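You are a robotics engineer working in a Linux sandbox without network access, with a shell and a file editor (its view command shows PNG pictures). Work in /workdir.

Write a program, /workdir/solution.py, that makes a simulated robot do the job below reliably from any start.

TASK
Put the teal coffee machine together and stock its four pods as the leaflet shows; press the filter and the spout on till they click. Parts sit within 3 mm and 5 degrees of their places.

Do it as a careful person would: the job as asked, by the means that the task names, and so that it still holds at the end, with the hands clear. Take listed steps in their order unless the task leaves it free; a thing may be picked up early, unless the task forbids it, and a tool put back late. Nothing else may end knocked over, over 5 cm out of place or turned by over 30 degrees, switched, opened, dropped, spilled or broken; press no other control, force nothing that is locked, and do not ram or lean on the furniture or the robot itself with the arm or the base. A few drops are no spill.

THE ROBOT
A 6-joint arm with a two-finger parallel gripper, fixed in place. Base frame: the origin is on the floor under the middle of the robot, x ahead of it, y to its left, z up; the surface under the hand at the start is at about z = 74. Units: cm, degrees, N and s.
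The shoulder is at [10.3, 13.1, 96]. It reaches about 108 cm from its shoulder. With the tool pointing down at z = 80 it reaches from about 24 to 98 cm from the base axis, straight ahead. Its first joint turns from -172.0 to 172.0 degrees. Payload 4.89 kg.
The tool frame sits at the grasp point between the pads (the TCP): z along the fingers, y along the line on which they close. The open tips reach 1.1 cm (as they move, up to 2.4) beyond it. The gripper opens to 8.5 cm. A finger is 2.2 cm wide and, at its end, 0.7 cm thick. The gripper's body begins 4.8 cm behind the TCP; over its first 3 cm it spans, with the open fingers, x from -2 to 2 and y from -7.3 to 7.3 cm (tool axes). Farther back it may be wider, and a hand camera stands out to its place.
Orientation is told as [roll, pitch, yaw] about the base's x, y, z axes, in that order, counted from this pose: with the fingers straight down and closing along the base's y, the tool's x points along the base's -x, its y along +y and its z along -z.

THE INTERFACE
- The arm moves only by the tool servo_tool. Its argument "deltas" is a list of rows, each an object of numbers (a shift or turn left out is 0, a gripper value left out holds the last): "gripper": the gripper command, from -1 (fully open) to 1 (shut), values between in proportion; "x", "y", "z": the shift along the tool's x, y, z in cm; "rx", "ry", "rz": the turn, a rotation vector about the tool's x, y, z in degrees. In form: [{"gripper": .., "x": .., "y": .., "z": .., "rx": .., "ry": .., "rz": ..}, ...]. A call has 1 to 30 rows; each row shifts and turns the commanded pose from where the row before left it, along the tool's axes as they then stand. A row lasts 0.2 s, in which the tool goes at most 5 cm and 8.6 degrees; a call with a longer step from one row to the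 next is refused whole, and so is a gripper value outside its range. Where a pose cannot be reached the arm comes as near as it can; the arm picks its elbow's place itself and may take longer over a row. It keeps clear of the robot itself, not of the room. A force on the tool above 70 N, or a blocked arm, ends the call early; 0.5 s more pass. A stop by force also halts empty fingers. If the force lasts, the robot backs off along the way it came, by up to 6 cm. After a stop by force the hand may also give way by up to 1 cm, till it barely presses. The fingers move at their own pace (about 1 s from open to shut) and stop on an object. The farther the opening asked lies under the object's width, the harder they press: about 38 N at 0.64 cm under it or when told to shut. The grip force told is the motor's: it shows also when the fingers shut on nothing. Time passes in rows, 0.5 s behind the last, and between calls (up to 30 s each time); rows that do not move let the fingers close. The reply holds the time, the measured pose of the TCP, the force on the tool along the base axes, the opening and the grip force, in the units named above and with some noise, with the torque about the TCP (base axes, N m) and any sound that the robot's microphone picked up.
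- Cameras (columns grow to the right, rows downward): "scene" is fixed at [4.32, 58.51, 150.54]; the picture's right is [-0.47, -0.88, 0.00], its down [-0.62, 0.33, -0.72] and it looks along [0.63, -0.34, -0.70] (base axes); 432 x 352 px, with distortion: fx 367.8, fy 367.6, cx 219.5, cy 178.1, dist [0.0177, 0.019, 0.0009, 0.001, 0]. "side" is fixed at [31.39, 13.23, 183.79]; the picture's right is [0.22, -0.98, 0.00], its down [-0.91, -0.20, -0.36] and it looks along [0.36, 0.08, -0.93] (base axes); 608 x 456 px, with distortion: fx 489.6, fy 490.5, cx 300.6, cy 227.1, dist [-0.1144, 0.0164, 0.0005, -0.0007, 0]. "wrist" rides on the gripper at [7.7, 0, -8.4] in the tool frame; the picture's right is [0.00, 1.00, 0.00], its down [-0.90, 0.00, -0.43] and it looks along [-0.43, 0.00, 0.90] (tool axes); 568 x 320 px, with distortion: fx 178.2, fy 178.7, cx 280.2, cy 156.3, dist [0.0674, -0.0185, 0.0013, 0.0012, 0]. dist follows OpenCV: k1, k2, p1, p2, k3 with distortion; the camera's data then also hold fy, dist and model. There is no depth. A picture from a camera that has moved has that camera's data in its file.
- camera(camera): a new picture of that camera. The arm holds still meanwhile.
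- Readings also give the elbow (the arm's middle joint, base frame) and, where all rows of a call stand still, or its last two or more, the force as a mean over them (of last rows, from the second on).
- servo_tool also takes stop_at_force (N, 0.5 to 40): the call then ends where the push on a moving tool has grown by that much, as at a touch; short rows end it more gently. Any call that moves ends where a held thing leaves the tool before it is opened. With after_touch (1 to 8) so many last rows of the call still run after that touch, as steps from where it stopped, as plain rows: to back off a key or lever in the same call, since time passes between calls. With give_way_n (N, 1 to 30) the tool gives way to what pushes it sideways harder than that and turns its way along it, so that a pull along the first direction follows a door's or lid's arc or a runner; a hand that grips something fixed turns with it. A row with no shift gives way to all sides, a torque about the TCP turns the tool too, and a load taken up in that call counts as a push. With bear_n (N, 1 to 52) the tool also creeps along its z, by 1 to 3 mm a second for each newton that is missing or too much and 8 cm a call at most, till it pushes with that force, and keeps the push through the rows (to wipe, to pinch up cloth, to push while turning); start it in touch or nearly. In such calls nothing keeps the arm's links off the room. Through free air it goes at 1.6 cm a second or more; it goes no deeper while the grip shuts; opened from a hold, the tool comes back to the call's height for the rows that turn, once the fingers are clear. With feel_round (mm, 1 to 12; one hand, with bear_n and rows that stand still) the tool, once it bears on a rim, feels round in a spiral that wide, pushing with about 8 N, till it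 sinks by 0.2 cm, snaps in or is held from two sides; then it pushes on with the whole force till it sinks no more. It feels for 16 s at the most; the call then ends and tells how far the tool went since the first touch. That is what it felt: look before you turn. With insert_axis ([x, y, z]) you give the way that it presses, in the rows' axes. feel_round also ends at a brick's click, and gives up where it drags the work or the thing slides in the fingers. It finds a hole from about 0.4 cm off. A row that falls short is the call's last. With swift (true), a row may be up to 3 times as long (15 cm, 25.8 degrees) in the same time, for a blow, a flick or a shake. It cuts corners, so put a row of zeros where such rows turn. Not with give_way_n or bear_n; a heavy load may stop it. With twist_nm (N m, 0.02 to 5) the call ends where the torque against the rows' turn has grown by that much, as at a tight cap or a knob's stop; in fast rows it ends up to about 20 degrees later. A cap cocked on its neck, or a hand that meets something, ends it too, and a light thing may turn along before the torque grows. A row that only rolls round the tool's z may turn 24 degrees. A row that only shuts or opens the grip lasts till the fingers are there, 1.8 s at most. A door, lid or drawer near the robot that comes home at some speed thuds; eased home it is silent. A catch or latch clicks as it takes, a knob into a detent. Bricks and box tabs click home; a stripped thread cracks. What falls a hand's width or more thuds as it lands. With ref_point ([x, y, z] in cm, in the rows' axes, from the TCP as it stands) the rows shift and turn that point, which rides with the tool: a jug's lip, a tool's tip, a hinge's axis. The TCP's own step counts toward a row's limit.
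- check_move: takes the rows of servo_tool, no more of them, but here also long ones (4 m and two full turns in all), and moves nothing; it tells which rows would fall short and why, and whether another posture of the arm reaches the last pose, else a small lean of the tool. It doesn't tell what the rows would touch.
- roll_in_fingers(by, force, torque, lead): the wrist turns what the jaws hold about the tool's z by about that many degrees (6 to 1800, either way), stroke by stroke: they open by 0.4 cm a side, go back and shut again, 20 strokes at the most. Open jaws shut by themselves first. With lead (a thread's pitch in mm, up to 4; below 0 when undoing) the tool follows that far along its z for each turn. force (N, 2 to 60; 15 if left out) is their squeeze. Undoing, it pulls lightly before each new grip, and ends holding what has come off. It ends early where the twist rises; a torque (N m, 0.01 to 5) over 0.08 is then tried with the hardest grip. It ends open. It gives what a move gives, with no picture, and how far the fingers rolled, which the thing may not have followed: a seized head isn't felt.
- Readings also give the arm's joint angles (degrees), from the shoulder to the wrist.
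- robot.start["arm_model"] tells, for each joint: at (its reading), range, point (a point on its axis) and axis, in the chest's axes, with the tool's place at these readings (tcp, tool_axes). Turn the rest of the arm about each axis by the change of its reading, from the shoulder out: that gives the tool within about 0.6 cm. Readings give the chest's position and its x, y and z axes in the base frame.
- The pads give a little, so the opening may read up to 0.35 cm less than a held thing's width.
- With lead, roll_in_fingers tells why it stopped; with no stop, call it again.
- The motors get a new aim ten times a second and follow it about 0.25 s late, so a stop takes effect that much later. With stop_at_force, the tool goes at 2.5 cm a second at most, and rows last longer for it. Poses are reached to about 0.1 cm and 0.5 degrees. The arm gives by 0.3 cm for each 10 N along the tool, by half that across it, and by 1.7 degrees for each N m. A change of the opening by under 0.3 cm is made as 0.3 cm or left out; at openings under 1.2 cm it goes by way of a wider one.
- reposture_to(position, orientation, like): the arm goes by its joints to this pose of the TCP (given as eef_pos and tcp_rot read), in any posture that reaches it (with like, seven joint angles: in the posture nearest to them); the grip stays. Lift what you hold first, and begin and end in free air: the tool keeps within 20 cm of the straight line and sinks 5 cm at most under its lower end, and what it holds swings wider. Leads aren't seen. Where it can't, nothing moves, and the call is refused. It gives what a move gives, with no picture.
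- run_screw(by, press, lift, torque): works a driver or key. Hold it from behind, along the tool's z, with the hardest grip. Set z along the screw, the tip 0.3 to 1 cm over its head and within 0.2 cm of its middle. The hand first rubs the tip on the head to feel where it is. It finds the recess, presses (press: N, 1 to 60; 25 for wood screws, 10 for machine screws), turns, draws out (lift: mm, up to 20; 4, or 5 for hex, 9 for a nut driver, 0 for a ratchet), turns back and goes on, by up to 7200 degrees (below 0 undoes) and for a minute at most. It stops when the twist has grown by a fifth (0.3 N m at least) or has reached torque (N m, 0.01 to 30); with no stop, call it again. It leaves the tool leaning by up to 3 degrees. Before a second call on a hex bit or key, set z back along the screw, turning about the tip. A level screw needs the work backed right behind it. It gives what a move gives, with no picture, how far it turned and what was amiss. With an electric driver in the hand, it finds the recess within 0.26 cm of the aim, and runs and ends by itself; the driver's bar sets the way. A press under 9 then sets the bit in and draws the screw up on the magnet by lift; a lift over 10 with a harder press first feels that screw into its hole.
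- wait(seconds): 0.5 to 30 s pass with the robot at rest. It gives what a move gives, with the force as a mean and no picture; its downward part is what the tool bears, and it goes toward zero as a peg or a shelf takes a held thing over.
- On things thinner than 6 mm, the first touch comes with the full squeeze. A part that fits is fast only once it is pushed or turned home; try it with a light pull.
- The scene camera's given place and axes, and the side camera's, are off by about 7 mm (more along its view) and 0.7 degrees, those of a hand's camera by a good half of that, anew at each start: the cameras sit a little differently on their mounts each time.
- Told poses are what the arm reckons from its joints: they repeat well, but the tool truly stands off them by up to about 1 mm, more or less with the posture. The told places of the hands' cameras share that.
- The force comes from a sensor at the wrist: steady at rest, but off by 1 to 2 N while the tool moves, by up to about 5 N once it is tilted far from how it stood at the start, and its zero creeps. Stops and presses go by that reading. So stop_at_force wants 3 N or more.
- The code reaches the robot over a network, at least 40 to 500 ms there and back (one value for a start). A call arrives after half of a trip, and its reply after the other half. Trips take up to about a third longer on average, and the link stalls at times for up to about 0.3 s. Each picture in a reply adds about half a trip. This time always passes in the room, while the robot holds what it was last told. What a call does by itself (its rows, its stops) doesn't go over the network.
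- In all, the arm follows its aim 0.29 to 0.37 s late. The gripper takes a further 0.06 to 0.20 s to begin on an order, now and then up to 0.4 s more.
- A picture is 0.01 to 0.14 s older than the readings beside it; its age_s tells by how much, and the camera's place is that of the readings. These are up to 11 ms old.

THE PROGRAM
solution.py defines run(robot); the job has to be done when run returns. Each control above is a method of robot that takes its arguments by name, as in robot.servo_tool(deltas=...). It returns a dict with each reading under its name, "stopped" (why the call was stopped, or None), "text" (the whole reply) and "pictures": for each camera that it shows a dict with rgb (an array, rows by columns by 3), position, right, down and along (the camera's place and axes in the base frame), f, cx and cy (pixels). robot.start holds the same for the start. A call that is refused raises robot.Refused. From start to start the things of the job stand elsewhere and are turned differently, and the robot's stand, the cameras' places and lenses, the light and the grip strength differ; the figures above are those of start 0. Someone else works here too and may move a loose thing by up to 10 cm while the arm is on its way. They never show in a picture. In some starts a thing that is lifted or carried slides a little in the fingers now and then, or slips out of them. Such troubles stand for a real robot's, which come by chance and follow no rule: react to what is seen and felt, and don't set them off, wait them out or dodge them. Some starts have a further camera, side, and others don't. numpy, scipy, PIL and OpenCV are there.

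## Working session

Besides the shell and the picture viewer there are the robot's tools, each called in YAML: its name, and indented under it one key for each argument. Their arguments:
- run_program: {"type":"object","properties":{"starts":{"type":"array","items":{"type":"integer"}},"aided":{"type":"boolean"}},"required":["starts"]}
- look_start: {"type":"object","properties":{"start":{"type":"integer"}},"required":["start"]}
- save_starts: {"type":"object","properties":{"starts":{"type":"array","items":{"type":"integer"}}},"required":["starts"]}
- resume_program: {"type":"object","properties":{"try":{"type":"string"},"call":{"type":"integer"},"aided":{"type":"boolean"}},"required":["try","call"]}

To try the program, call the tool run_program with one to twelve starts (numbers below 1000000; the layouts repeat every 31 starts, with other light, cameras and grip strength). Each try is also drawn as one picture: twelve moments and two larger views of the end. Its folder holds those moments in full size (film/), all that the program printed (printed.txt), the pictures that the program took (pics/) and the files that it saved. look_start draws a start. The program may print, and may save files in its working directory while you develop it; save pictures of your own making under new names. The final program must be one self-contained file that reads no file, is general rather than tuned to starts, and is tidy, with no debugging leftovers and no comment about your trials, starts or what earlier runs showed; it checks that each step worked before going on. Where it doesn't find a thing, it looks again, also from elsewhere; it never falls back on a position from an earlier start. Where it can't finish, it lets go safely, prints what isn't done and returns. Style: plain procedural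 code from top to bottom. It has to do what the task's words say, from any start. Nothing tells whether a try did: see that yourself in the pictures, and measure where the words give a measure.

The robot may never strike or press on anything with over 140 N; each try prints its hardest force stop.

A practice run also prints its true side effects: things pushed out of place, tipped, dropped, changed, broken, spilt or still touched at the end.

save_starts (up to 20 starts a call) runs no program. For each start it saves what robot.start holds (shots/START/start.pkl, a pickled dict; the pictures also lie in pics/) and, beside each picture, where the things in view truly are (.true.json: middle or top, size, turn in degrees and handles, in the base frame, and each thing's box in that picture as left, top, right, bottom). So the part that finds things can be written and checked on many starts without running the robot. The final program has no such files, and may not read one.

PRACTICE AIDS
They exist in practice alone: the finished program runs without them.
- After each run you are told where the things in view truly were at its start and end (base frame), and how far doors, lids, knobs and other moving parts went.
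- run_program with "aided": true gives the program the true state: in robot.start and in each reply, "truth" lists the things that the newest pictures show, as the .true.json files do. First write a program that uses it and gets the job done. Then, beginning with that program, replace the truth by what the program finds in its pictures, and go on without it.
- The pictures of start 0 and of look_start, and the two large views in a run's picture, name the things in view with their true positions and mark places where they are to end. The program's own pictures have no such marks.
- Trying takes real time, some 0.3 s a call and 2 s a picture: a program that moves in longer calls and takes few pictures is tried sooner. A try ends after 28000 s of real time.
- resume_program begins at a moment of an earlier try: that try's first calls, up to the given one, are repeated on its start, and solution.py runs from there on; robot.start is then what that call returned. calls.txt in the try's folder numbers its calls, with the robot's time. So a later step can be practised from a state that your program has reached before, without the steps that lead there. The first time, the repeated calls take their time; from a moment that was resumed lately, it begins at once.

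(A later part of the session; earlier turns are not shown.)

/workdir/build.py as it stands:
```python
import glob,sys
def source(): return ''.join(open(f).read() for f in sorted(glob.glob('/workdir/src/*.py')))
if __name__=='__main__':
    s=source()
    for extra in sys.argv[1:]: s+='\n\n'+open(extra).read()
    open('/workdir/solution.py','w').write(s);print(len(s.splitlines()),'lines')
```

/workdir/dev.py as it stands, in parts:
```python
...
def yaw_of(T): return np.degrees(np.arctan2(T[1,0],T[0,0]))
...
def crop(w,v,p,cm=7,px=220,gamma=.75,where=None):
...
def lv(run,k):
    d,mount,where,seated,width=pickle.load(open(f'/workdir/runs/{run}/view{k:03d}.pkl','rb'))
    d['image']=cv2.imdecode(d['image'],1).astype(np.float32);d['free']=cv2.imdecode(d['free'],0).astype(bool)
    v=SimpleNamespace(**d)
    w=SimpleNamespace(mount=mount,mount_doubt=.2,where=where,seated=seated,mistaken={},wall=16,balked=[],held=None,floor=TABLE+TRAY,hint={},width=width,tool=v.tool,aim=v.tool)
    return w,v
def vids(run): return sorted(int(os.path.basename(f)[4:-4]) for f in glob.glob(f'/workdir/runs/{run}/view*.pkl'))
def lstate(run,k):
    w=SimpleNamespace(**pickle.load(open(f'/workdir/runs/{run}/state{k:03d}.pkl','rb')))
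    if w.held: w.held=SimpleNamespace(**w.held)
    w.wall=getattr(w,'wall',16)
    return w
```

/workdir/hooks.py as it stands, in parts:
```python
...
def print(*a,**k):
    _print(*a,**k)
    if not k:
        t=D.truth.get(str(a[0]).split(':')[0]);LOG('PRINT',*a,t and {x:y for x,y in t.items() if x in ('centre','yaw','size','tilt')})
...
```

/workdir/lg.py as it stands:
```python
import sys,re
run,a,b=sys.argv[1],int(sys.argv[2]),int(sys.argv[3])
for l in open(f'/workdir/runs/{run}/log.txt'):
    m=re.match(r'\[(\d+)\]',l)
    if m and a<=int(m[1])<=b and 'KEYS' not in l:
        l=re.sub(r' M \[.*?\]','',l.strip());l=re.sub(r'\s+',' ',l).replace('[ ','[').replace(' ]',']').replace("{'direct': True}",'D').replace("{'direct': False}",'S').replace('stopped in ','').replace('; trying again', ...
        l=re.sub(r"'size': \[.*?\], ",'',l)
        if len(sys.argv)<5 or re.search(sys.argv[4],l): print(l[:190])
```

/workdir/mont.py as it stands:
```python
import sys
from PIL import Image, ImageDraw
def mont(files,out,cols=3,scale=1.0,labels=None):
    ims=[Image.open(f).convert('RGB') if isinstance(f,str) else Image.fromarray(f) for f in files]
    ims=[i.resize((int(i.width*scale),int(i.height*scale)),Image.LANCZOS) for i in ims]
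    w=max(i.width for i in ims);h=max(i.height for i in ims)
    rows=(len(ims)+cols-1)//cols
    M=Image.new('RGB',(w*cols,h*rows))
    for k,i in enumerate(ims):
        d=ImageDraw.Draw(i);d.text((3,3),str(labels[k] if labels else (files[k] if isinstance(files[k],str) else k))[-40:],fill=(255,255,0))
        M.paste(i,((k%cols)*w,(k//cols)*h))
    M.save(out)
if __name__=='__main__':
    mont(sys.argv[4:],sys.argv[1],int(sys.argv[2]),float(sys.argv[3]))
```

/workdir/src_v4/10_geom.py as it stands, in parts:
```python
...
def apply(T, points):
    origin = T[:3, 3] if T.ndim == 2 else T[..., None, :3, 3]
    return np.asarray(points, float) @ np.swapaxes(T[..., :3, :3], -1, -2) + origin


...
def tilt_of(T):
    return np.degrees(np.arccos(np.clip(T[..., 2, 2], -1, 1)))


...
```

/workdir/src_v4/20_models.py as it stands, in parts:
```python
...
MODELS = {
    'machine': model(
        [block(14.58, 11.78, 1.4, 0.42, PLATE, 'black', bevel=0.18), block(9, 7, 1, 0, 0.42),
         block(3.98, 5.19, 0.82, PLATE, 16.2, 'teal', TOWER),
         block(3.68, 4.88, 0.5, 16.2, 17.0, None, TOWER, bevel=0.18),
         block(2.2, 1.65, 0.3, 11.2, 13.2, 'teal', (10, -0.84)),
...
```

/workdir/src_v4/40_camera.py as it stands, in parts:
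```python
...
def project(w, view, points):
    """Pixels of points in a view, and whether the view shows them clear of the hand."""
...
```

run_program:
  starts: [379,383,384,385,386,387,388,389,390,391,392,393]
  aided: true

```text
start 379: the program ran to its end; ended at 1273 s after 490 calls; force stops 0; side effects: none; picture: runs/021_start379/film.png
truly, at the start (base frame, cm): teal coffee machine middle [58.6, -37.6, 82.5], turned -89.0 degrees; drip tray middle [49.2, -16.2, 75.5], turned -88.0 degrees; red float middle [43.8, 7.4, 74.8], turned 20.0 degrees; cup grid middle [48.7, 0.1, 75.2], turned -88.0 degrees; grey pod box middle [68.7, 1.2, 78.4], turned -88.0 degrees; grey box lid middle [68.9, -7.3, 75.5], turned -88.0 degrees; frother jug middle [58.7, 0.9, 78.1], turned -88.0 degrees; frother whisk middle [55.0, -8.2, 77.5], turned 145.0 degrees; round frother lid middle [69.7, -15.6, 75.6], turned -88.0 degrees; clear water tank middle [74.0, -81.0, 81.4], turned -88.0 degrees; black tank lid middle [61.5, -81.4, 75.5], turned -88.0 degrees; brew unit middle [73.9, -64.0, 77.7], turned -88.0 degrees; teal machine hood middle [61.8, -66.9, 76.9], turned -88.0 degrees; gold coffee pod middle [52.5, -76.3, 75.8], turned -88.0 degrees; purple coffee pod middle [52.1, -64.1, 75.8], turned -88.0 degrees; green coffee pod middle [52.8, -82.4, 75.8], turned -88.0 degrees
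truly, at the end (base frame, cm): teal coffee machine middle [58.6, -37.6, 82.5], turned -89.0 degrees; drip tray middle [52.0, -47.7, 77.3], turned -89.0 degrees; red float middle [51.9, -47.8, 78.0], turned -141.0 degrees; cup grid middle [51.9, -47.7, 78.6], turned -89.0 degrees; grey pod box middle [64.5, -27.3, 80.2], turned -89.0 degrees; grey box lid middle [64.6, -27.3, 84.7], turned -89.0 degrees; frother jug middle [52.4, -38.2, 79.9], turned 108.0 degrees; frother whisk middle [52.5, -38.1, 79.7], turned 56.0 degrees; round frother lid middle [52.4, -38.2, 84.3], turned -178.0 degrees; clear water tank middle [64.5, -37.0, 83.2], turned -89.0 degrees; black tank lid middle [64.5, -37.1, 90.7], turned -89.0 degrees; brew unit middle [64.8, -47.5, 89.8], turned 91.0 degrees; teal machine hood middle [64.8, -47.4, 92.7], turned 91.0 degrees; gold coffee pod middle [54.9, -25.9, 77.6], turned 168.0 degrees; purple coffee pod middle [55.0, -30.9, 77.6], turned 154.0 degrees; green coffee pod middle [49.9, -26.0, 77.6], turned -145.0 degrees
The machine is put together and stocked.

start 383: the program ran to its end; ended at 1286 s after 499 calls; force stops 0; side effects: none; picture: runs/021_start383/film.png
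truly, at the start (base frame, cm): teal coffee machine middle [58.7, -30.1, 82.5], turned -90.0 degrees; drip tray middle [49.5, -6.3, 75.5], turned -90.0 degrees; red float middle [72.9, 16.3, 75.4], turned -32.0 degrees; cup grid middle [47.9, 2.7, 75.3], turned -15.0 degrees; grey pod box middle [69.5, 10.5, 78.4], turned -90.0 degrees; grey box lid middle [69.5, 2.0, 75.5], turned -90.0 degrees; frother jug middle [59.5, 10.5, 78.1], turned -90.0 degrees; frother whisk middle [59.2, 1.0, 77.5], turned -32.0 degrees; round frother lid middle [70.0, -6.3, 75.6], turned -90.0 degrees; clear water tank middle [69.4, -69.7, 81.4], turned -84.0 degrees; black tank lid middle [57.0, -71.0, 75.5], turned -84.0 degrees; brew unit middle [68.3, -55.0, 77.7], turned 113.0 degrees; teal machine hood middle [56.2, -56.5, 76.9], turned -84.0 degrees; gold coffee pod middle [47.6, -66.5, 75.8], turned -84.0 degrees; purple coffee pod middle [46.4, -54.4, 75.8], turned -84.0 degrees; green coffee pod middle [54.3, -64.3, 75.8], turned -73.0 degrees
truly, at the end (base frame, cm): teal coffee machine middle [58.7, -30.1, 82.5], turned -90.0 degrees; drip tray middle [51.9, -40.1, 77.3], turned -90.0 degrees; red float middle [51.9, -40.0, 78.0], turned -138.0 degrees; cup grid middle [51.9, -40.1, 78.6], turned 90.0 degrees; grey pod box middle [64.9, -19.9, 80.2], turned -90.0 degrees; grey box lid middle [64.9, -20.0, 84.7], turned -90.0 degrees; frother jug middle [52.6, -30.7, 79.9], turned 106.0 degrees; frother whisk middle [52.5, -30.6, 79.7], turned -120.0 degrees; round frother lid middle [52.6, -30.6, 84.3], turned -180.0 degrees; clear water tank middle [64.7, -29.7, 83.2], turned -90.0 degrees; black tank lid middle [64.8, -29.7, 90.7], turned 90.0 degrees; brew unit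 middle [64.6, -40.1, 89.8], turned -90.0 degrees; teal machine hood middle [64.7, -40.1, 92.7], turned 89.0 degrees; gold coffee pod middle [55.1, -18.3, 77.6], turned 20.0 degrees; purple coffee pod middle [55.3, -23.2, 77.6], turned 172.0 degrees; green coffee pod middle [50.1, -18.3, 77.6], turned 32.0 degrees
The machine is put together and stocked.

start 384: the program ran to its end; ended at 1381 s after 506 calls; force stops 0; side effects: none; picture: runs/021_start384/film.png
truly, at the start (base frame, cm): teal coffee machine middle [68.5, 18.8, 82.5], turned -45.0 degrees; drip tray middle [43.9, 32.7, 75.5], turned 15.0 degrees; red float middle [31.4, 36.4, 75.4], turned 65.0 degrees; cup grid middle [37.1, 42.6, 75.2], turned -87.0 degrees; grey pod box middle [48.8, 56.6, 78.4], turned -45.0 degrees; grey box lid middle [54.8, 50.6, 75.5], turned -45.0 degrees; frother jug middle [42.4, 51.1, 78.1], turned -138.0 degrees; frother whisk middle [47.0, 45.0, 77.5], turned -15.0 degrees; round frother lid middle [59.9, 45.2, 75.6], turned 133.0 degrees; clear water tank middle [107.3, -1.2, 81.4], turned -48.0 degrees; black tank lid middle [98.0, -9.5, 75.5], turned -48.0 degrees; brew unit middle [94.6, 9.5, 77.7], turned -144.0 degrees; teal machine hood middle [88.9, 1.9, 76.9], turned -48.0 degrees; gold coffee pod middle [87.8, -11.3, 75.8], turned -48.0 degrees; purple coffee pod middle [79.7, -2.2, 75.8], turned -48.0 degrees; green coffee pod middle [101.5, 3.4, 75.8], turned -127.0 degrees
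truly, at the end (base frame, cm): teal coffee machine middle [68.5, 18.8, 82.5], turned -45.0 degrees; drip tray middle [70.9, 6.9, 77.3], turned 135.0 degrees; red float middle [70.8, 6.9, 78.0], turned -177.0 degrees; cup grid middle [70.9, 6.9, 78.6], turned -45.0 degrees; grey pod box middle [65.6, 30.3, 80.2], turned -45.0 degrees; grey box lid middle [65.6, 30.3, 84.7], turned -45.0 degrees; frother jug middle [64.5, 14.0, 79.9], turned 104.0 degrees; frother whisk middle [64.4, 14.0, 79.7], turned -61.0 degrees; round frother lid middle [64.5, 14.0, 84.3], turned 89.0 degrees; clear water tank middle [72.4, 23.4, 83.2], turned -45.0 degrees; black tank lid middle [72.4, 23.3, 90.7], turned -45.0 degrees; brew unit middle [79.8, 15.9, 89.8], turned -45.0 degrees; teal machine hood middle [79.9, 16.0, 92.7], turned -45.0 degrees; gold coffee pod middle [57.6, 24.6, 77.6], turned 57.0 degrees; purple coffee pod middle [61.1, 21.2, 77.6], turned 176.0 degrees; green coffee pod middle [54.1, 21.2, 77.6], turned -112.0 degrees
float: the float is no longer where it was; trying again
red pod: the red pod does not sit right; trying again
The machine is put together and stocked.

start 385: the program ran to its end; ended at 4091 s after 1382 calls; force stops 0; side effects: none; picture: runs/021_start385/film.png
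truly, at the start (base frame, cm): teal coffee machine middle [55.8, -38.7, 82.5], turned -95.0 degrees; drip tray middle [49.0, -15.6, 75.5], turned -85.0 degrees; red float middle [49.8, -5.0, 75.8], turned -85.0 degrees; cup grid middle [47.5, 0.6, 75.2], turned -85.0 degrees; grey pod box middle [67.4, 2.9, 78.4], turned -85.0 degrees; grey box lid middle [69.3, -5.6, 75.6], turned -90.0 degrees; frother jug middle [56.4, 0.8, 78.1], turned 81.0 degrees; frother whisk middle [55.7, -9.8, 77.5], turned -85.0 degrees; round frother lid middle [69.4, -13.7, 75.6], turned -85.0 degrees; clear water tank middle [69.0, -78.5, 81.4], turned -90.0 degrees; black tank lid middle [55.8, -73.0, 75.5], turned -83.0 degrees; brew unit middle [69.5, -61.5, 77.7], turned -90.0 degrees; teal machine hood middle [57.3, -64.0, 76.9], turned -90.0 degrees; gold coffee pod middle [54.5, -85.1, 75.4], turned -21.0 degrees; purple coffee pod middle [47.7, -60.9, 75.8], turned -90.0 degrees; green coffee pod middle [47.7, -79.1, 75.8], turned -90.0 degrees
truly, at the end (base frame, cm): teal coffee machine middle [55.8, -38.7, 82.5], turned -95.0 degrees; drip tray middle [48.2, -48.1, 77.3], turned -94.0 degrees; red float middle [48.3, -48.0, 78.0], turned -151.0 degrees; cup grid middle [48.2, -48.2, 78.6], turned -94.0 degrees; grey pod box middle [62.8, -29.0, 80.2], turned -95.0 degrees; grey box lid middle [62.8, -29.0, 84.7], turned -94.0 degrees; frother jug middle [49.6, -38.8, 79.9], turned -13.0 degrees; frother whisk middle [49.6, -38.8, 79.7], turned 174.0 degrees; round frother lid middle [49.7, -38.8, 84.3], turned -105.0 degrees; clear water tank middle [61.9, -38.7, 83.2], turned -95.0 degrees; black tank lid middle [61.9, -38.7, 90.7], turned 85.0 degrees; brew unit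 middle [28.5, -44.2, 77.3], turned 16.0 degrees; teal machine hood middle [57.3, -65.2, 76.9], turned -90.0 degrees; gold coffee pod middle [54.5, -85.1, 75.4], turned -21.0 degrees; purple coffee pod middle [47.7, -60.9, 75.8], turned -90.0 degrees; green coffee pod middle [47.7, -79.1, 75.8], turned -90.0 degrees
brew unit: the brew unit slipped out of the fingers; trying again
brew unit: the brew unit was not found; trying again
brew unit: the brew unit was not found; trying again
brew unit: the brew unit was not found; trying again
brew unit: the brew unit was not found; trying again
brew unit: the brew unit was not found; trying again
brew unit: the brew unit was not found; trying again
brew unit: the brew unit was not found; trying again
brew unit: the brew unit was not found; trying again
brew unit: the brew unit was not found; trying again
brew unit: the brew unit was not found; trying again
brew unit: the brew unit slipped out of the fingers; trying again
Giving up: the brew unit could not be put in
Not done: brew unit, hood, spout, red pod, green pod, purple pod, gold pod

start 386: the program ran to its end; ended at 1473 s after 502 calls; force stops 0; side effects: none; picture: runs/021_start386/film.png
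truly, at the start (base frame, cm): teal coffee machine middle [73.5, 31.1, 82.5], turned -45.0 degrees; drip tray middle [41.7, 43.2, 75.5], turned 147.0 degrees; red float middle [40.0, 34.6, 75.4], turned 167.0 degrees; cup grid middle [35.0, 49.1, 75.2], turned -45.0 degrees; grey pod box middle [48.8, 63.6, 78.4], turned -45.0 degrees; grey box lid middle [54.8, 57.6, 75.5], turned -45.0 degrees; frother jug middle [41.7, 56.6, 78.1], turned -45.0 degrees; frother whisk middle [40.0, 64.0, 77.1], turned 56.0 degrees; round frother lid middle [63.4, 52.3, 75.6], turned -180.0 degrees; clear water tank middle [104.7, 6.4, 81.4], turned -42.0 degrees; black tank lid middle [96.4, -2.9, 75.5], turned -42.0 degrees; brew unit middle [92.3, 18.1, 77.7], turned -42.0 degrees; teal machine hood middle [86.1, 7.3, 76.9], turned -42.0 degrees; gold coffee pod middle [86.4, -5.8, 75.8], turned -42.0 degrees; purple coffee pod middle [89.1, -0.5, 75.8], turned -36.0 degrees; green coffee pod middle [91.0, -9.9, 75.8], turned -42.0 degrees
truly, at the end (base frame, cm): teal coffee machine middle [73.5, 31.1, 82.5], turned -45.0 degrees; drip tray middle [75.9, 19.4, 79.0], turned 135.0 degrees; red float middle [40.0, 34.6, 75.4], turned 167.0 degrees; cup grid middle [75.6, 19.3, 77.0], turned -45.0 degrees; grey pod box middle [48.8, 63.6, 78.4], turned -45.0 degrees; grey box lid middle [53.9, 60.2, 75.6], turned -37.0 degrees; frother jug middle [41.7, 56.6, 78.1], turned -45.0 degrees; frother whisk middle [40.0, 64.0, 77.1], turned 56.0 degrees; round frother lid middle [63.4, 52.3, 75.6], turned -180.0 degrees; clear water tank middle [104.7, 6.4, 81.4], turned -42.0 degrees; black tank lid middle [96.4, -2.9, 75.5], turned -42.0 degrees; brew unit middle [92.3, 18.1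, 77.7], turned -42.0 degrees; teal machine hood middle [86.1, 7.3, 76.9], turned -42.0 degrees; gold coffee pod middle [86.4, -5.8, 75.8], turned -42.0 degrees; purple coffee pod middle [89.1, -0.5, 75.8], turned -36.0 degrees; green coffee pod middle [91.0, -9.9, 75.8], turned -42.0 degrees
drip tray: the drip tray does not sit right; trying again
drip tray: the drip tray does not sit right; trying again
drip tray: the fingers did not close on the drip tray; trying again
drip tray: the box lid slipped out of the fingers; trying again
drip tray: the drip tray is no longer where it was; trying again
drip tray: the fingers did not close on the drip tray; trying again
drip tray: the drip tray does not go in; trying again
drip tray: the drip tray slipped out of the fingers; trying again
drip tray: the drip tray does not go in; trying again
drip tray: the drip tray does not go in; trying again
drip tray: the drip tray does not go in; trying again
drip tray: the drip tray does not go in; trying again
Giving up: the drip tray could not be put in
Not done: drip tray, jug, pod box, float, whisk, cup grid, round lid, box lid, tank, filter, tank lid, brew unit, hood, spout, red pod, green pod, purple pod, gold pod

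start 387: the program ran to its end; ended at 1243 s after 493 calls; force stops 0; side effects: none; picture: runs/021_start387/film.png
truly, at the start (base frame, cm): teal coffee machine middle [73.6, 17.5, 82.5], turned -49.0 degrees; drip tray middle [50.1, 27.0, 75.5], turned -45.0 degrees; red float middle [37.5, 47.3, 75.4], turned 45.0 degrees; cup grid middle [38.5, 38.5, 75.2], turned -45.0 degrees; grey pod box middle [52.3, 53.0, 78.4], turned -45.0 degrees; grey box lid middle [58.3, 47.0, 75.5], turned -45.0 degrees; frother jug middle [45.3, 46.0, 78.1], turned -45.0 degrees; frother whisk middle [48.0, 34.4, 77.5], turned -58.0 degrees; round frother lid middle [64.6, 41.5, 75.6], turned -45.0 degrees; clear water tank middle [106.6, -0.8, 81.4], turned 71.0 degrees; black tank lid middle [99.0, -12.0, 75.5], turned -45.0 degrees; brew unit middle [96.2, 9.2, 77.7], turned -45.0 degrees; teal machine hood middle [89.3, -1.2, 76.9], turned -45.0 degrees; gold coffee pod middle [88.9, -14.4, 75.8], turned -45.0 degrees; purple coffee pod middle [80.3, -5.8, 75.8], turned -45.0 degrees; green coffee pod middle [97.6, -22.4, 75.4], turned -113.0 degrees
truly, at the end (base frame, cm): teal coffee machine middle [73.6, 17.5, 82.5], turned -49.0 degrees; drip tray middle [75.0, 5.5, 77.3], turned -49.0 degrees; red float middle [75.1, 5.4, 78.0], turned 42.0 degrees; cup grid middle [75.0, 5.5, 78.6], turned -49.0 degrees; grey pod box middle [71.6, 29.2, 80.2], turned -49.0 degrees; grey box lid middle [71.5, 29.2, 84.7], turned -48.0 degrees; frother jug middle [69.2, 13.1, 79.9], turned -118.0 degrees; frother whisk middle [69.2, 13.1, 79.7], turned -108.0 degrees; round frother lid middle [69.3, 13.0, 84.3], turned -94.0 degrees; clear water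 tank middle [77.8, 21.8, 83.2], turned 131.0 degrees; black tank lid middle [77.8, 21.7, 90.7], turned -49.0 degrees; brew unit middle [84.7, 13.9, 89.8], turned 131.0 degrees; teal machine hood middle [84.8, 13.8, 92.7], turned -49.0 degrees; gold coffee pod middle [63.2, 24.2, 77.6], turned 55.0 degrees; purple coffee pod middle [66.5, 20.4, 77.6], turned 175.0 degrees; green coffee pod middle [59.4, 20.9, 77.6], turned 123.0 degrees
jug: the jug is no longer where it was; trying again
The machine is put together and stocked.

start 388: the program ran to its end; ended at 1440 s after 564 calls; force stops 0; side effects: none; picture: runs/021_start388/film.png
truly, at the start (base frame, cm): teal coffee machine middle [67.2, 25.3, 82.5], turned -50.0 degrees; drip tray middle [46.5, 37.6, 75.5], turned -45.0 degrees; red float middle [41.2, 40.7, 75.8], turned -76.0 degrees; cup grid middle [36.2, 48.9, 75.2], turned 52.0 degrees; grey pod box middle [48.8, 63.6, 78.4], turned -45.0 degrees; grey box lid middle [54.8, 57.6, 75.5], turned -45.0 degrees; frother jug middle [41.7, 56.6, 78.1], turned -45.0 degrees; frother whisk middle [40.9, 66.3, 77.1], turned 16.0 degrees; round frother lid middle [61.0, 52.1, 75.6], turned -45.0 degrees; clear water tank middle [109.4, 7.7, 81.4], turned -39.0 degrees; black tank lid middle [101.5, -2.0, 75.5], turned -39.0 degrees; brew unit middle [96.5, 18.9, 77.7], turned -39.0 degrees; teal machine hood middle [90.8, 7.8, 76.9], turned -39.0 degrees; gold coffee pod middle [91.7, -5.3, 75.8], turned -39.0 degrees; purple coffee pod middle [82.3, 2.4, 75.8], turned -39.0 degrees; green coffee pod middle [103.0, 13.3, 75.8], turned 44.0 degrees
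truly, at the end (base frame, cm): teal coffee machine middle [67.2, 25.3, 82.5], turned -50.0 degrees; drip tray middle [68.5, 13.3, 77.3], turned -50.0 degrees; red float middle [68.6, 13.3, 78.0], turned -141.0 degrees; cup grid middle [68.6, 13.3, 78.6], turned -50.0 degrees; grey pod box middle [65.4, 37.0, 80.2], turned 130.0 degrees; grey box lid middle [65.3, 37.0, 84.7], turned -50.0 degrees; frother jug middle [62.8, 20.9, 79.9], turned -169.0 degrees; frother whisk middle [62.8, 20.8, 79.7], turned -33.0 degrees; round frother lid middle [62.8, 20.9, 84.3], turned -170.0 degrees; clear water tank middle [71.5, 29.5, 83.2], turned -50.0 degrees; black tank lid middle [71.4, 29.4, 90.7], turned 130.0 degrees; brew unit middle [78.2, 21.5, 89.8], turned 130.0 degrees; teal machine hood middle [78.2, 21.5, 92.7], turned -50.0 degrees; gold coffee pod middle [56.9, 32.1, 77.6], turned -41.0 degrees; purple coffee pod middle [60.1, 28.3, 77.6], turned 76.0 degrees; green coffee pod middle [53.1, 28.8, 77.6], turned 132.0 degrees
pod box: the pod box is no longer where it was; trying again
pod box: the pod box does not sit right; trying again
pod box: the pod box is no longer where it was; trying again
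pod box: the pod box does not go in; trying again
The machine is put together and stocked.

start 389: the program ran to its end; ended at 1205 s after 448 calls; force stops 0; side effects: none; picture: runs/021_start389/film.png
truly, at the start (base frame, cm): teal coffee machine middle [61.9, 20.9, 82.5], turned 49.0 degrees; drip tray middle [42.4, 33.0, 75.5], turned -37.0 degrees; red float middle [36.3, 38.4, 75.8], turned -169.0 degrees; cup grid middle [29.4, 42.8, 75.2], turned -37.0 degrees; grey pod box middle [41.0, 59.0, 78.4], turned -37.0 degrees; grey box lid middle [47.8, 53.9, 75.5], turned -37.0 degrees; frother jug middle [35.0, 51.1, 78.1], turned -37.0 degrees; frother whisk middle [41.4, 46.2, 77.5], turned -37.0 degrees; round frother lid middle [54.7, 49.3, 75.6], turned -37.0 degrees; clear water tank middle [106.8, 7.0, 81.4], turned -41.0 degrees; black tank lid middle [98.6, -2.4, 75.5], turned -41.0 degrees; brew unit middle [94.3, 18.6, 77.7], turned -41.0 degrees; teal machine hood middle [88.2, 7.7, 76.9], turned -41.0 degrees; gold coffee pod middle [88.7, -5.5, 75.8], turned -41.0 degrees; purple coffee pod middle [79.5, 2.5, 75.8], turned -41.0 degrees; green coffee pod middle [93.3, -9.5, 75.8], turned -41.0 degrees
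truly, at the end (base frame, cm): teal coffee machine middle [61.9, 20.9, 82.5], turned 49.0 degrees; drip tray middle [73.6, 23.9, 77.3], turned 48.0 degrees; red float middle [73.7, 23.8, 78.0], turned -91.0 degrees; cup grid middle [73.7, 23.8, 78.6], turned 48.0 degrees; grey pod box middle [50.5, 17.4, 80.2], turned -131.0 degrees; grey box lid middle [50.5, 17.3, 84.7], turned 49.0 degrees; frother jug middle [66.8, 17.2, 79.9], turned -60.0 degrees; frother whisk middle [66.9, 17.2, 79.7], turned -108.0 degrees; round frother lid middle [66.9, 17.3, 84.3], turned 86.0 degrees; clear water tank middle [57.0, 24.4, 83.2], turned 48.0 degrees; black tank lid middle [57.1, 24.5, 90.7], turned -132.0 degrees; brew unit middle [64.1, 32.4, 89.8], turned 49.0 degrees; teal machine hood middle [64.1, 32.3, 92.7], turned -131.0 degrees; gold coffee pod middle [56.7, 9.7, 77.6], turned -68.0 degrees; purple coffee pod middle [59.9, 13.4, 77.6], turned -38.0 degrees; green coffee pod middle [60.4, 6.3, 77.6], turned -173.0 degrees
The machine is put together and stocked.

start 390: the program ran to its end; ended at 1354 s after 479 calls; force stops 0; side effects: none; picture: runs/021_start390/film.png
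truly, at the start (base frame, cm): teal coffee machine middle [69.0, 14.4, 82.5], turned 23.0 degrees; drip tray middle [53.6, 30.5, 75.5], turned -45.0 degrees; red float middle [65.0, 38.0, 75.8], turned -23.0 degrees; cup grid middle [44.0, 41.9, 75.2], turned -41.0 degrees; grey pod box middle [55.9, 56.6, 78.4], turned -45.0 degrees; grey box lid middle [61.9, 50.6, 75.5], turned -45.0 degrees; frother jug middle [48.8, 49.5, 78.1], turned -45.0 degrees; frother whisk middle [33.9, 43.6, 77.1], turned 79.0 degrees; round frother lid middle [68.1, 45.0, 75.6], turned -45.0 degrees; clear water tank middle [113.7, -2.3, 81.4], turned -55.0 degrees; black tank lid middle [103.5, -9.4, 75.5], turned -55.0 degrees; brew unit middle [105.5, 10.8, 77.7], turned 113.0 degrees; teal machine hood middle [95.8, 2.9, 76.9], turned -55.0 degrees; gold coffee pod middle [98.5, -4.6, 75.8], turned 41.0 degrees; purple coffee pod middle [86.2, -0.1, 75.8], turned -55.0 degrees; green coffee pod middle [96.7, -15.0, 75.8], turned -55.0 degrees
truly, at the end (base frame, cm): teal coffee machine middle [69.0, 14.4, 82.5], turned 23.0 degrees; drip tray middle [80.9, 12.2, 77.3], turned 24.0 degrees; red float middle [80.9, 12.2, 78.0], turned -3.0 degrees; cup grid middle [81.0, 12.2, 78.6], turned 24.0 degrees; grey pod box middle [57.2, 16.0, 80.2], turned -157.0 degrees; grey box lid middle [57.3, 16.0, 84.7], turned 23.0 degrees; frother jug middle [71.9, 8.9, 79.9], turned -96.0 degrees; frother whisk middle [71.9, 8.9, 79.7], turned 147.0 degrees; round frother lid middle [71.8, 8.9, 84.3], turned 54.0 degrees; clear water tank middle [66.1, 19.7, 83.2], turned -156.0 degrees; black tank lid middle [66.2, 19.8, 90.7], turned -156.0 degrees; brew unit middle [75.8, 23.9,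 89.8], turned 24.0 degrees; teal machine hood middle [75.8, 23.9, 92.7], turned 23.0 degrees; gold coffee pod middle [59.5, 6.5, 77.6], turned -71.0 degrees; purple coffee pod middle [64.1, 8.6, 77.6], turned -121.0 degrees; green coffee pod middle [61.6, 1.9, 77.6], turned -167.0 degrees
drip tray: the drip tray is no longer where it was; trying again
The machine is put together and stocked.

start 391: the program ran to its end; ended at 1199 s after 469 calls; force stops 0; side effects: none; picture: runs/021_start391/film.png
truly, at the start (base frame, cm): teal coffee machine middle [71.0, 31.8, 82.5], turned 34.0 degrees; drip tray middle [49.3, 41.7, 75.5], turned -47.0 degrees; red float middle [47.5, 52.5, 75.8], turned -73.0 degrees; cup grid middle [38.2, 53.7, 75.2], turned -47.0 degrees; grey pod box middle [52.6, 67.6, 78.4], turned -47.0 degrees; grey box lid middle [58.3, 61.4, 75.5], turned -47.0 degrees; frother jug middle [45.2, 60.8, 78.1], turned -47.0 degrees; frother whisk middle [52.8, 54.1, 77.5], turned -22.0 degrees; round frother lid middle [64.4, 55.7, 75.6], turned -47.0 degrees; clear water tank middle [107.8, 11.0, 81.4], turned -45.0 degrees; black tank lid middle [99.0, 2.1, 75.5], turned -45.0 degrees; brew unit middle [96.2, 23.3, 77.7], turned -45.0 degrees; teal machine hood middle [89.3, 12.9, 76.9], turned -45.0 degrees; gold coffee pod middle [92.1, -5.0, 75.8], turned -9.0 degrees; purple coffee pod middle [93.8, 6.3, 75.8], turned -42.0 degrees; green coffee pod middle [102.0, -4.1, 75.4], turned -41.0 degrees
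truly, at the end (base frame, cm): teal coffee machine middle [65.3, 24.9, 82.5], turned 38.0 degrees; drip tray middle [77.4, 25.7, 77.3], turned 38.0 degrees; red float middle [77.4, 25.8, 78.0], turned -21.0 degrees; cup grid middle [77.5, 25.7, 78.6], turned 38.0 degrees; grey pod box middle [53.5, 23.5, 80.2], turned -142.0 degrees; grey box lid middle [53.5, 23.5, 84.7], turned 38.0 degrees; frother jug middle [69.5, 20.3, 79.9], turned -83.0 degrees; frother whisk middle [69.5, 20.4, 79.7], turned 15.0 degrees; round frother lid middle [69.5, 20.2, 84.3], turned -9.0 degrees; clear water tank middle [61.3, 29.3, 83.2], turned -142.0 degrees; black tank lid middle [61.3, 29.3, 90.7], turned -142.0 degrees; brew unit middle [69.6, 35.7, 89.8], turned -142.0 degrees; teal machine hood middle [69.5, 35.7, 92.7], turned -142.0 degrees; gold coffee pod middle [58.0, 14.7, 77.6], turned -178.0 degrees; purple coffee pod middle [62.0, 17.9, 77.6], turned -19.0 degrees; green coffee pod middle [61.1, 10.8, 77.6], turned -168.0 degrees
hood: the hood slipped out of the fingers; trying again
The machine is put together and stocked.

start 392: the program ran to its end; ended at 1280 s after 495 calls; force stops 0; side effects: none; picture: runs/021_start392/film.png
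truly, at the start (base frame, cm): teal coffee machine middle [68.3, 28.0, 82.5], turned -48.0 degrees; drip tray middle [46.5, 37.6, 75.5], turned -45.0 degrees; red float middle [49.4, 53.9, 75.8], turned 148.0 degrees; cup grid middle [35.0, 49.1, 75.2], turned -45.0 degrees; grey pod box middle [40.5, 42.6, 78.4], turned -48.0 degrees; grey box lid middle [54.8, 57.6, 75.5], turned -45.0 degrees; frother jug middle [41.7, 56.6, 78.1], turned -45.0 degrees; frother whisk middle [30.7, 54.5, 77.1], turned 24.0 degrees; round frother lid middle [61.0, 52.1, 75.6], turned -45.0 degrees; clear water tank middle [106.8, 9.6, 81.4], turned -47.0 degrees; black tank lid middle [97.8, 3.1, 75.5], turned -143.0 degrees; brew unit middle [95.6, 22.5, 77.7], turned -47.0 degrees; teal machine hood middle [88.3, 12.3, 76.9], turned -47.0 degrees; gold coffee pod middle [87.4, -0.8, 75.8], turned -47.0 degrees; purple coffee pod middle [79.2, 8.1, 75.8], turned -47.0 degrees; green coffee pod middle [91.5, -5.3, 75.8], turned -47.0 degrees
truly, at the end (base frame, cm): teal coffee machine middle [68.3, 28.0, 82.5], turned -48.0 degrees; drip tray middle [69.9, 16.1, 77.3], turned 132.0 degrees; red float middle [69.9, 16.0, 78.0], turned -132.0 degrees; cup grid middle [70.0, 16.1, 78.6], turned -48.0 degrees; grey pod box middle [66.1, 39.8, 80.2], turned -48.0 degrees; grey box lid middle [66.0, 39.8, 84.7], turned -48.0 degrees; frother jug middle [64.0, 23.5, 79.9], turned -93.0 degrees; frother whisk middle [64.1, 23.6, 79.7], turned -24.0 degrees; round frother lid middle [63.9, 23.5, 84.3], turned -93.0 degrees; clear water tank middle [72.4, 32.4, 83.2], turned -48.0 degrees; black tank lid middle [72.4, 32.3, 90.7], turned -48.0 degrees; brew unit middle [79.5, 24.6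, 89.8], turned -48.0 degrees; teal machine hood middle [79.5, 24.6, 92.7], turned -48.0 degrees; gold coffee pod middle [57.7, 34.5, 77.6], turned 160.0 degrees; purple coffee pod middle [61.0, 30.9, 77.6], turned -96.0 degrees; green coffee pod middle [54.0, 31.1, 77.6], turned 25.0 degrees
The machine is put together and stocked.

start 393: the program ran to its end; ended at 1310 s after 478 calls; force stops 0; side effects: none; picture: runs/021_start393/film.png
truly, at the start (base frame, cm): teal coffee machine middle [67.9, 27.3, 82.5], turned -43.0 degrees; drip tray middle [46.5, 37.6, 75.5], turned -45.0 degrees; red float middle [44.7, 44.4, 75.8], turned 118.0 degrees; cup grid middle [37.8, 48.4, 75.2], turned -34.0 degrees; grey pod box middle [48.8, 63.6, 78.4], turned -45.0 degrees; grey box lid middle [54.8, 57.6, 75.5], turned -45.0 degrees; frother jug middle [41.7, 56.6, 78.1], turned -45.0 degrees; frother whisk middle [47.4, 50.9, 77.5], turned -45.0 degrees; round frother lid middle [61.0, 52.1, 75.6], turned -45.0 degrees; clear water tank middle [103.8, 6.9, 81.4], turned -48.0 degrees; black tank lid middle [94.6, -1.6, 75.5], turned -48.0 degrees; brew unit middle [92.4, 18.6, 77.7], turned -88.0 degrees; teal machine hood middle [85.4, 9.7, 76.9], turned -48.0 degrees; gold coffee pod middle [87.4, 1.3, 75.8], turned 52.0 degrees; purple coffee pod middle [76.2, 5.5, 75.8], turned -48.0 degrees; green coffee pod middle [88.5, -7.9, 75.8], turned -48.0 degrees
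truly, at the end (base frame, cm): teal coffee machine middle [67.9, 27.3, 82.5], turned -43.0 degrees; drip tray middle [70.6, 15.5, 77.3], turned -43.0 degrees; red float middle [70.6, 15.5, 78.0], turned 43.0 degrees; cup grid middle [70.6, 15.6, 78.6], turned -43.0 degrees; grey pod box middle [64.7, 38.9, 80.2], turned -43.0 degrees; grey box lid middle [64.7, 38.9, 84.7], turned -44.0 degrees; frother jug middle [64.0, 22.5, 79.9], turned -162.0 degrees; frother whisk middle [63.9, 22.5, 79.7], turned -163.0 degrees; round frother lid middle [64.0, 22.5, 84.3], turned -88.0 degrees; clear water tank middle [71.6, 32.0, 83.2], turned 137.0 degrees; black tank lid middle [71.6, 31.9, 90.7], turned 137.0 degrees; brew unit middle [79.3, 24.9, 89.8], turned -43.0 degrees; teal machine hood middle [79.3, 24.8, 92.7], turned -43.0 degrees; gold coffee pod middle [56.8, 33.0, 77.6], turned 24.0 degrees; purple coffee pod middle [60.5, 29.5, 77.6], turned -166.0 degrees; green coffee pod middle [53.3, 29.4, 77.6], turned 29.0 degrees
The machine is put together and stocked.
```

```bash
cd /workdir && export OMP_NUM_THREADS=1; grep -h look_over runs/021_*/log.txt | cut -c1-220; python3 lg.py 021_start386 0 110 | cut -c1-200 | head -40; grep -n "PRINT\|search\|wedged" runs/021_start385/log.txt | cut -c1-220 | head -12;  grep -n "PRINT\|search\|wedged\|study\|plan\|picked" runs/021_start385/log.txt | cut -c1-220 | tail -12
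```

```text
[489]   look_over {'machine': 0.63, 'cup grid': 0.63, 'round lid': 0.6, 'box lid': 0.69, 'tank lid': 0.68, 'hood': 0.73, 'red pod': 0.65, 'green pod': 0.54, 'purple pod': 0.56, 'gold pod': 0.68}
[498]   look_over {'machine': 0.46, 'cup grid': 0.5, 'round lid': 0.57, 'box lid': 0.58, 'tank lid': 0.53, 'hood': 0.51, 'red pod': 0.61, 'green pod': 0.57, 'purple pod': 0.49, 'gold pod': 0.62}
[505]   look_over {'machine': 0.56, 'cup grid': 0.58, 'round lid': 0.58, 'box lid': 0.65, 'tank lid': 0.56, 'hood': 0.58, 'red pod': 0.63, 'green pod': 0.55, 'purple pod': 0.53, 'gold pod': 0.69}
[492]   look_over {'machine': 0.56, 'cup grid': 0.58, 'round lid': 0.59, 'box lid': 0.65, 'tank lid': 0.6, 'hood': 0.62, 'red pod': 0.63, 'green pod': 0.58, 'purple pod': 0.6, 'gold pod': 0.66}
[563]   look_over {'machine': 0.62, 'cup grid': 0.66, 'round lid': 0.38, 'box lid': 0.66, 'tank lid': 0.64, 'hood': 0.53, 'red pod': 0.55, 'green pod': 0.48, 'purple pod': 0.49, 'gold pod': 0.56}
[447]   look_over {'machine': 0.58, 'cup grid': 0.53, 'round lid': 0.53, 'box lid': 0.61, 'tank lid': 0.57, 'hood': 0.51, 'red pod': 0.64, 'green pod': 0.63, 'purple pod': 0.56, 'gold pod': 0.63}
[478]   look_over {'machine': 0.53, 'cup grid': 0.65, 'round lid': 0.47, 'box lid': 0.43, 'tank lid': 0.39, 'hood': 0.63, 'red pod': 0.51, 'green pod': 0.51, 'purple pod': 0.45, 'gold pod': 0.59}
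[468]   look_over {'machine': 0.51, 'cup grid': 0.67, 'round lid': 0.56, 'box lid': 0.61, 'tank lid': 0.63, 'hood': 0.5, 'red pod': 0.52, 'green pod': 0.53, 'purple pod': 0.41, 'gold pod': 0.59}
[494]   look_over {'machine': 0.54, 'cup grid': 0.51, 'round lid': 0.54, 'box lid': 0.69, 'tank lid': 0.59, 'hood': 0.59, 'red pod': 0.58, 'green pod': 0.52, 'purple pod': 0.53, 'gold pod': 0.62}
[477]   look_over {'machine': 0.61, 'cup grid': 0.68, 'round lid': 0.51, 'box lid': 0.69, 'tank lid': 0.63, 'hood': 0.51, 'red pod': 0.65, 'green pod': 0.51, 'purple pod': 0.52, 'gold pod': 0.52}
[31] survey {'machine': 'err [-0.02 0.03 0.01] yaw -0.0', 'leaflet': '', 'tank lid': 'err [-0.01 -0.04 0.05] yaw 0.2'}
[31] ===== drip tray clock 81.4 real 106
[34] confirm True [0.66 336.27] moved [0.26 0.28 0.14] z 73.62 err [-6.41 6.2 -0.78] yaw -12.2
[34] plan D cost 2.3 width 5.8 skew 0 tcp [0. -1.52 3.45] pick tilt 7 put tilt 8 cpu 1.0
[37] confirm True [0.38 489.64] moved [0.08 0.07 0.24] z 73.86 err [-6.33 6.28 -0.54] yaw -11.8
[42] picked w 5.79 held-plan [-0.11 0.05 -0.03 0.12 -0.26 0.04] err [-6.31 6.39 2.51] yaw -11.8
[46] hold [-0.22 0. -0. -0. 13.45 0.] [0.38 500.93] w 5.79 err [33.87 -24.11 3.68] yaw -11.8
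[46] machine True [-0.02 -0.01 0.03 0.03 0.04 -0.11] [0.64 2057.95] err [-0.05 0.03 0.04] yaw -0.1
[48] 16 stop_at=5 F [1.3, 0.7, 1.2] w 5.79 at [-0. 0.27 0.05] | row 16: FORCE
[49] 5 bear_n=10 feel_ro=4 F [-3.5, 8.9, 8.7] w 5.79 at [-0.01 1.15 -0.06] | the tool went since the first touch: [0.65, 0.64, -0.09]
[50] let go at [-0.03 1.13 -0.06] tilt 0.1 F [-0.1, 3.0, 4.2]
[55] machine True [-0.02 0.02 -0.02 0.01 0.01 0.15] [0.44 2051.45] err [-0.05 0.06 0.02] yaw 0.0
[55] sits False seen [-0.08 -0.1 -0.55 -3.97 -2.68 -2.22] TRUE off seat [-40.97 -7.13 -1.8]
[55] PRINT drip tray: the drip tray does not sit right {'centre': [41.7, 43.2, 75.5], 'yaw': 147.0, 'tilt': 0}
[58] machine True [0.04 -0.01 0.01 -0.03 0.05 -0.06] [0.65 2434.33] err [-0.02 0.02 0.03] yaw -0.0
[58] ===== drip tray clock 176.3 real 220
[60] confirm True [0.58 497.09] moved [0.05 -0.01 0.22] z 75.88 err [33.86 -23.87 1.47] yaw -12.5
[60] plan D cost 3.1 width 5.8 skew 0 tcp [0. -0.03 3.54] pick tilt 17 put tilt 15 cpu 0.2
[63] confirm True [0.39 522.56] moved [0.19 -0.3 0.03] z 75.91 err [34.08 -24.15 1.51] yaw -12.2
[68] picked w 5.84 held-plan [-0.05 -0.08 -0.02 -0.01 0.23 0.38] err [34.11 -24.17 4.54] yaw -12.9
[70] hold [0. 0.01 -0. 0.04 0.05 0.07] [0.25 599.44] w 5.84 err [34.05 -23.97 3.94] yaw -12.1
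[70] machine True [-0.03 0.01 0.01 0.06 0.06 0.02] [0.64 2185.71] err [-0.03 0.03 0.04] yaw -0.0
[72] 15 stop_at=5 F [0.5, 0.2, 1.5] w 5.84 at [0.04 -0.04 0.06] | row 15: FORCE
[72] let go at [0.04 -0.04 0.06] tilt 0.2 F [0.5, 0.2, 1.5]
[77] machine True [-0.02 -0.01 -0.01 -0.02 0. 0.01] [0.46 1987.53] err [-0.05 0.04 0.03] yaw 0.0
[77] sits False seen [-0.07 0. -0.61 -1.47 -2.48 -0.06] TRUE off seat [-40.97 -7.13 -1.87]
[77] PRINT drip tray: the drip tray does not sit right {'centre': [41.7, 43.2, 75.5], 'yaw': 147.0, 'tilt': 0}
[80] machine True [0.03 0.01 -0.01 -0.05 0.02 -0.02] [0.65 2451.37] err [-0.01 0.03 0.01] yaw -0.0
[80] ===== drip tray clock 227.7 real 272
[82] confirm True [0.6 329.21] moved [-0.59 -0.27 -0.32] z 75.26 err [33.37 -24.14 0.86] yaw -11.8
[82] plan D cost 4.0 width 5.8 skew 0 tcp [0. -1.52 3.45] pick tilt 7 put tilt 8 cpu 0.2
[85] confirm True [0.38 416.34] moved [0.2 -0.29 -0.04] z 75.23 err [33.58 -24.44 0.83] yaw -11.8
[91] PRINT drip tray: the fingers did not close on the drip tray {'centre': [41.7, 43.2, 75.5], 'yaw': 147.0, 'tilt': 0}
[94] machine True [0.01 0.01 -0.01 -0.05 -0.02 0.16] [0.62 2553.18] err [0. 0.03 0.] yaw 0.1
[94] ===== drip tray clock 255.4 real 298
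[94] search drip tray [75.65 19.38 76.68] {}
[107] wedged drip tray [(-1.0, [75.6, 19.5, 77.3], 9), (-1.0, [75.7, 19.5, 77.3], 12)] cpu 37
131:[288] PRINT brew unit: the brew unit slipped out of the fingers; trying again {'centre': [61.2, -49.8, 94.1], 'size': [5.1, 7.5, 6.6], 'yaw': 96.0, 'tilt': 10}
136:[295]   search brew unit [ 61.03 -49.26  89.75] {}
137:[308]   wedged brew unit [(-0.13, [60.5, -51.3, 94.8], 134), (-0.02, [60.8, -49.9, 93.5], 98)] cpu 55
138:[385]   search -> brew unit False [0. 0. 0.] tilt 0.0 None
139:[385] PRINT brew unit: the brew unit was not found; trying again {'centre': [60.3, -57.2, 77.7], 'size': [5.1, 7.5, 6.6], 'yaw': 90.0, 'tilt': 78}
142:[388]   search brew unit [ 61.03 -49.26  89.75] {}
143:[401]   wedged brew unit [(0.18, [60.5, -56.5, 76.5], 168), (0.18, [60.5, -56.5, 76.5], 168)] cpu 56
144:[485]   search -> brew unit False [0. 0. 0.] tilt 0.0 None
145:[485] PRINT brew unit: the brew unit was not found; trying again {'centre': [60.3, -57.2, 77.7], 'size': [5.1, 7.5, 6.6], 'yaw': 90.0, 'tilt': 78}
148:[488]   search brew unit [ 61.03 -49.26  89.75] {}
149:[501]   wedged brew unit [(0.04, [61.7, -57.4, 80.6], 148), (0.17, [60.4, -56.6, 76.6], 165)] cpu 56
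150:[566]   search -> brew unit False [0. 0. 0.] tilt 0.0 None
192:[1254]   search -> brew unit False [0. 0. 0.] tilt 0.0 None
193:[1254] PRINT brew unit: the brew unit was not found; trying again {'centre': [60.3, -57.2, 77.7], 'size': [5.1, 7.5, 6.6], 'yaw': 90.0, 'tilt': 78}
196:[1257]   search brew unit [ 61.03 -49.26  89.75] {}
197:[1270]   wedged brew unit [(0.2, [60.5, -56.5, 76.5], 169), (0.2, [60.5, -56.5, 76.5], 169)] cpu 54
198:[1355]   search -> brew unit True [ 60.84 -53.96  76.99] tilt 77.0 [  0.44 751.17]
199:[1365]   study [   0.54 1306.24] dark 0.0 up [ 0.97 -0.04  0.24 76.92] turned 2.0
200:[1365]   plan {'direct': True} None
201:[1365]   plan {'direct': False} cost 8.9 width 7.48 skew 0 tcp [1.86 0.   3.97] pick tilt 39 put tilt False cpu 0.3
203:[1379]   picked w 7.47 held-plan [-0.04  0.05 -0.1   0.27  0.18 -0.25] 
205:[1381] PRINT brew unit: the brew unit slipped out of the fingers; trying again {'centre': [27.1, -46.4, 78.0], 'size': [5.1, 7.5, 6.6], 'yaw': 42.0, 'tilt': 28}
206:[1381] PRINT Giving up: the brew unit could not be put in None
208:[1382] PRINT Not done: brew unit, hood, spout, red pod, green pod, purple pod, gold pod None
```

```bash
cd /workdir && export OMP_NUM_THREADS=1; cat > e61.py <<'E'
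exec(open('/workdir/dev.py').read())
run='021_start386'
ids=vids(run)[:24];print(ids)
st=sorted(glob.glob(f'runs/{run}/state*'))[0];w=lstate(run,int(st[-7:-4]))
for n,T in w.where.items(): print(n,apply(T,MODELS[n].centre).round(1),int(yaw_of(T)),int(tilt_of(T)))
mont([crop(*lv(run,i),np.array([39,46,75]),14,280) for i in ids[6:22]if project(*lv(run,i),np.array([[39,46,75.]]))[1][0]][:10],'v/a.png',5)
E
python3 e61.py
```

```text
[3, 5, 7, 9, 11, 13, 15, 17, 19, 21, 23, 25, 27, 29, 31, 34, 37, 41, 46, 53, 55, 58, 60, 63]
machine [73.5 31.1 82.5] -45 0
leaflet [70.5 63.4 87.5] -44 60
tank lid [96.4 -2.9 75.6] 138 0
hood [86.1  7.4 77. ] 138 0
jug [41.7 56.6 78.1] 0 0
pod box [48.8 63.6 78.4] 134 0
box lid [54.8 57.7 75.6] 135 0
cup grid [35.  49.1 75.2] 135 0
green pod [91.  -9.9 75.8] 0 0
gold pod [86.4 -5.8 75.8] 0 0
purple pod [89.1 -0.5 75.8] 0 0
red pod [81.9 -1.8 75.8] 0 0
brew unit [92.4 18.1 77.7] 138 0
drip tray [35.  49.1 74.6] 134 0
round lid [63.5 52.3 75.6] 0 0
float [40.  34.7 75.4] 0 0
filter [94.8 11.7 80.8] 0 0
tank [104.8   6.4  81.5] 138 0
whisk [40.  64.  77.1] 0 0
spout [48.1 40.1 76.3] -132 179
```

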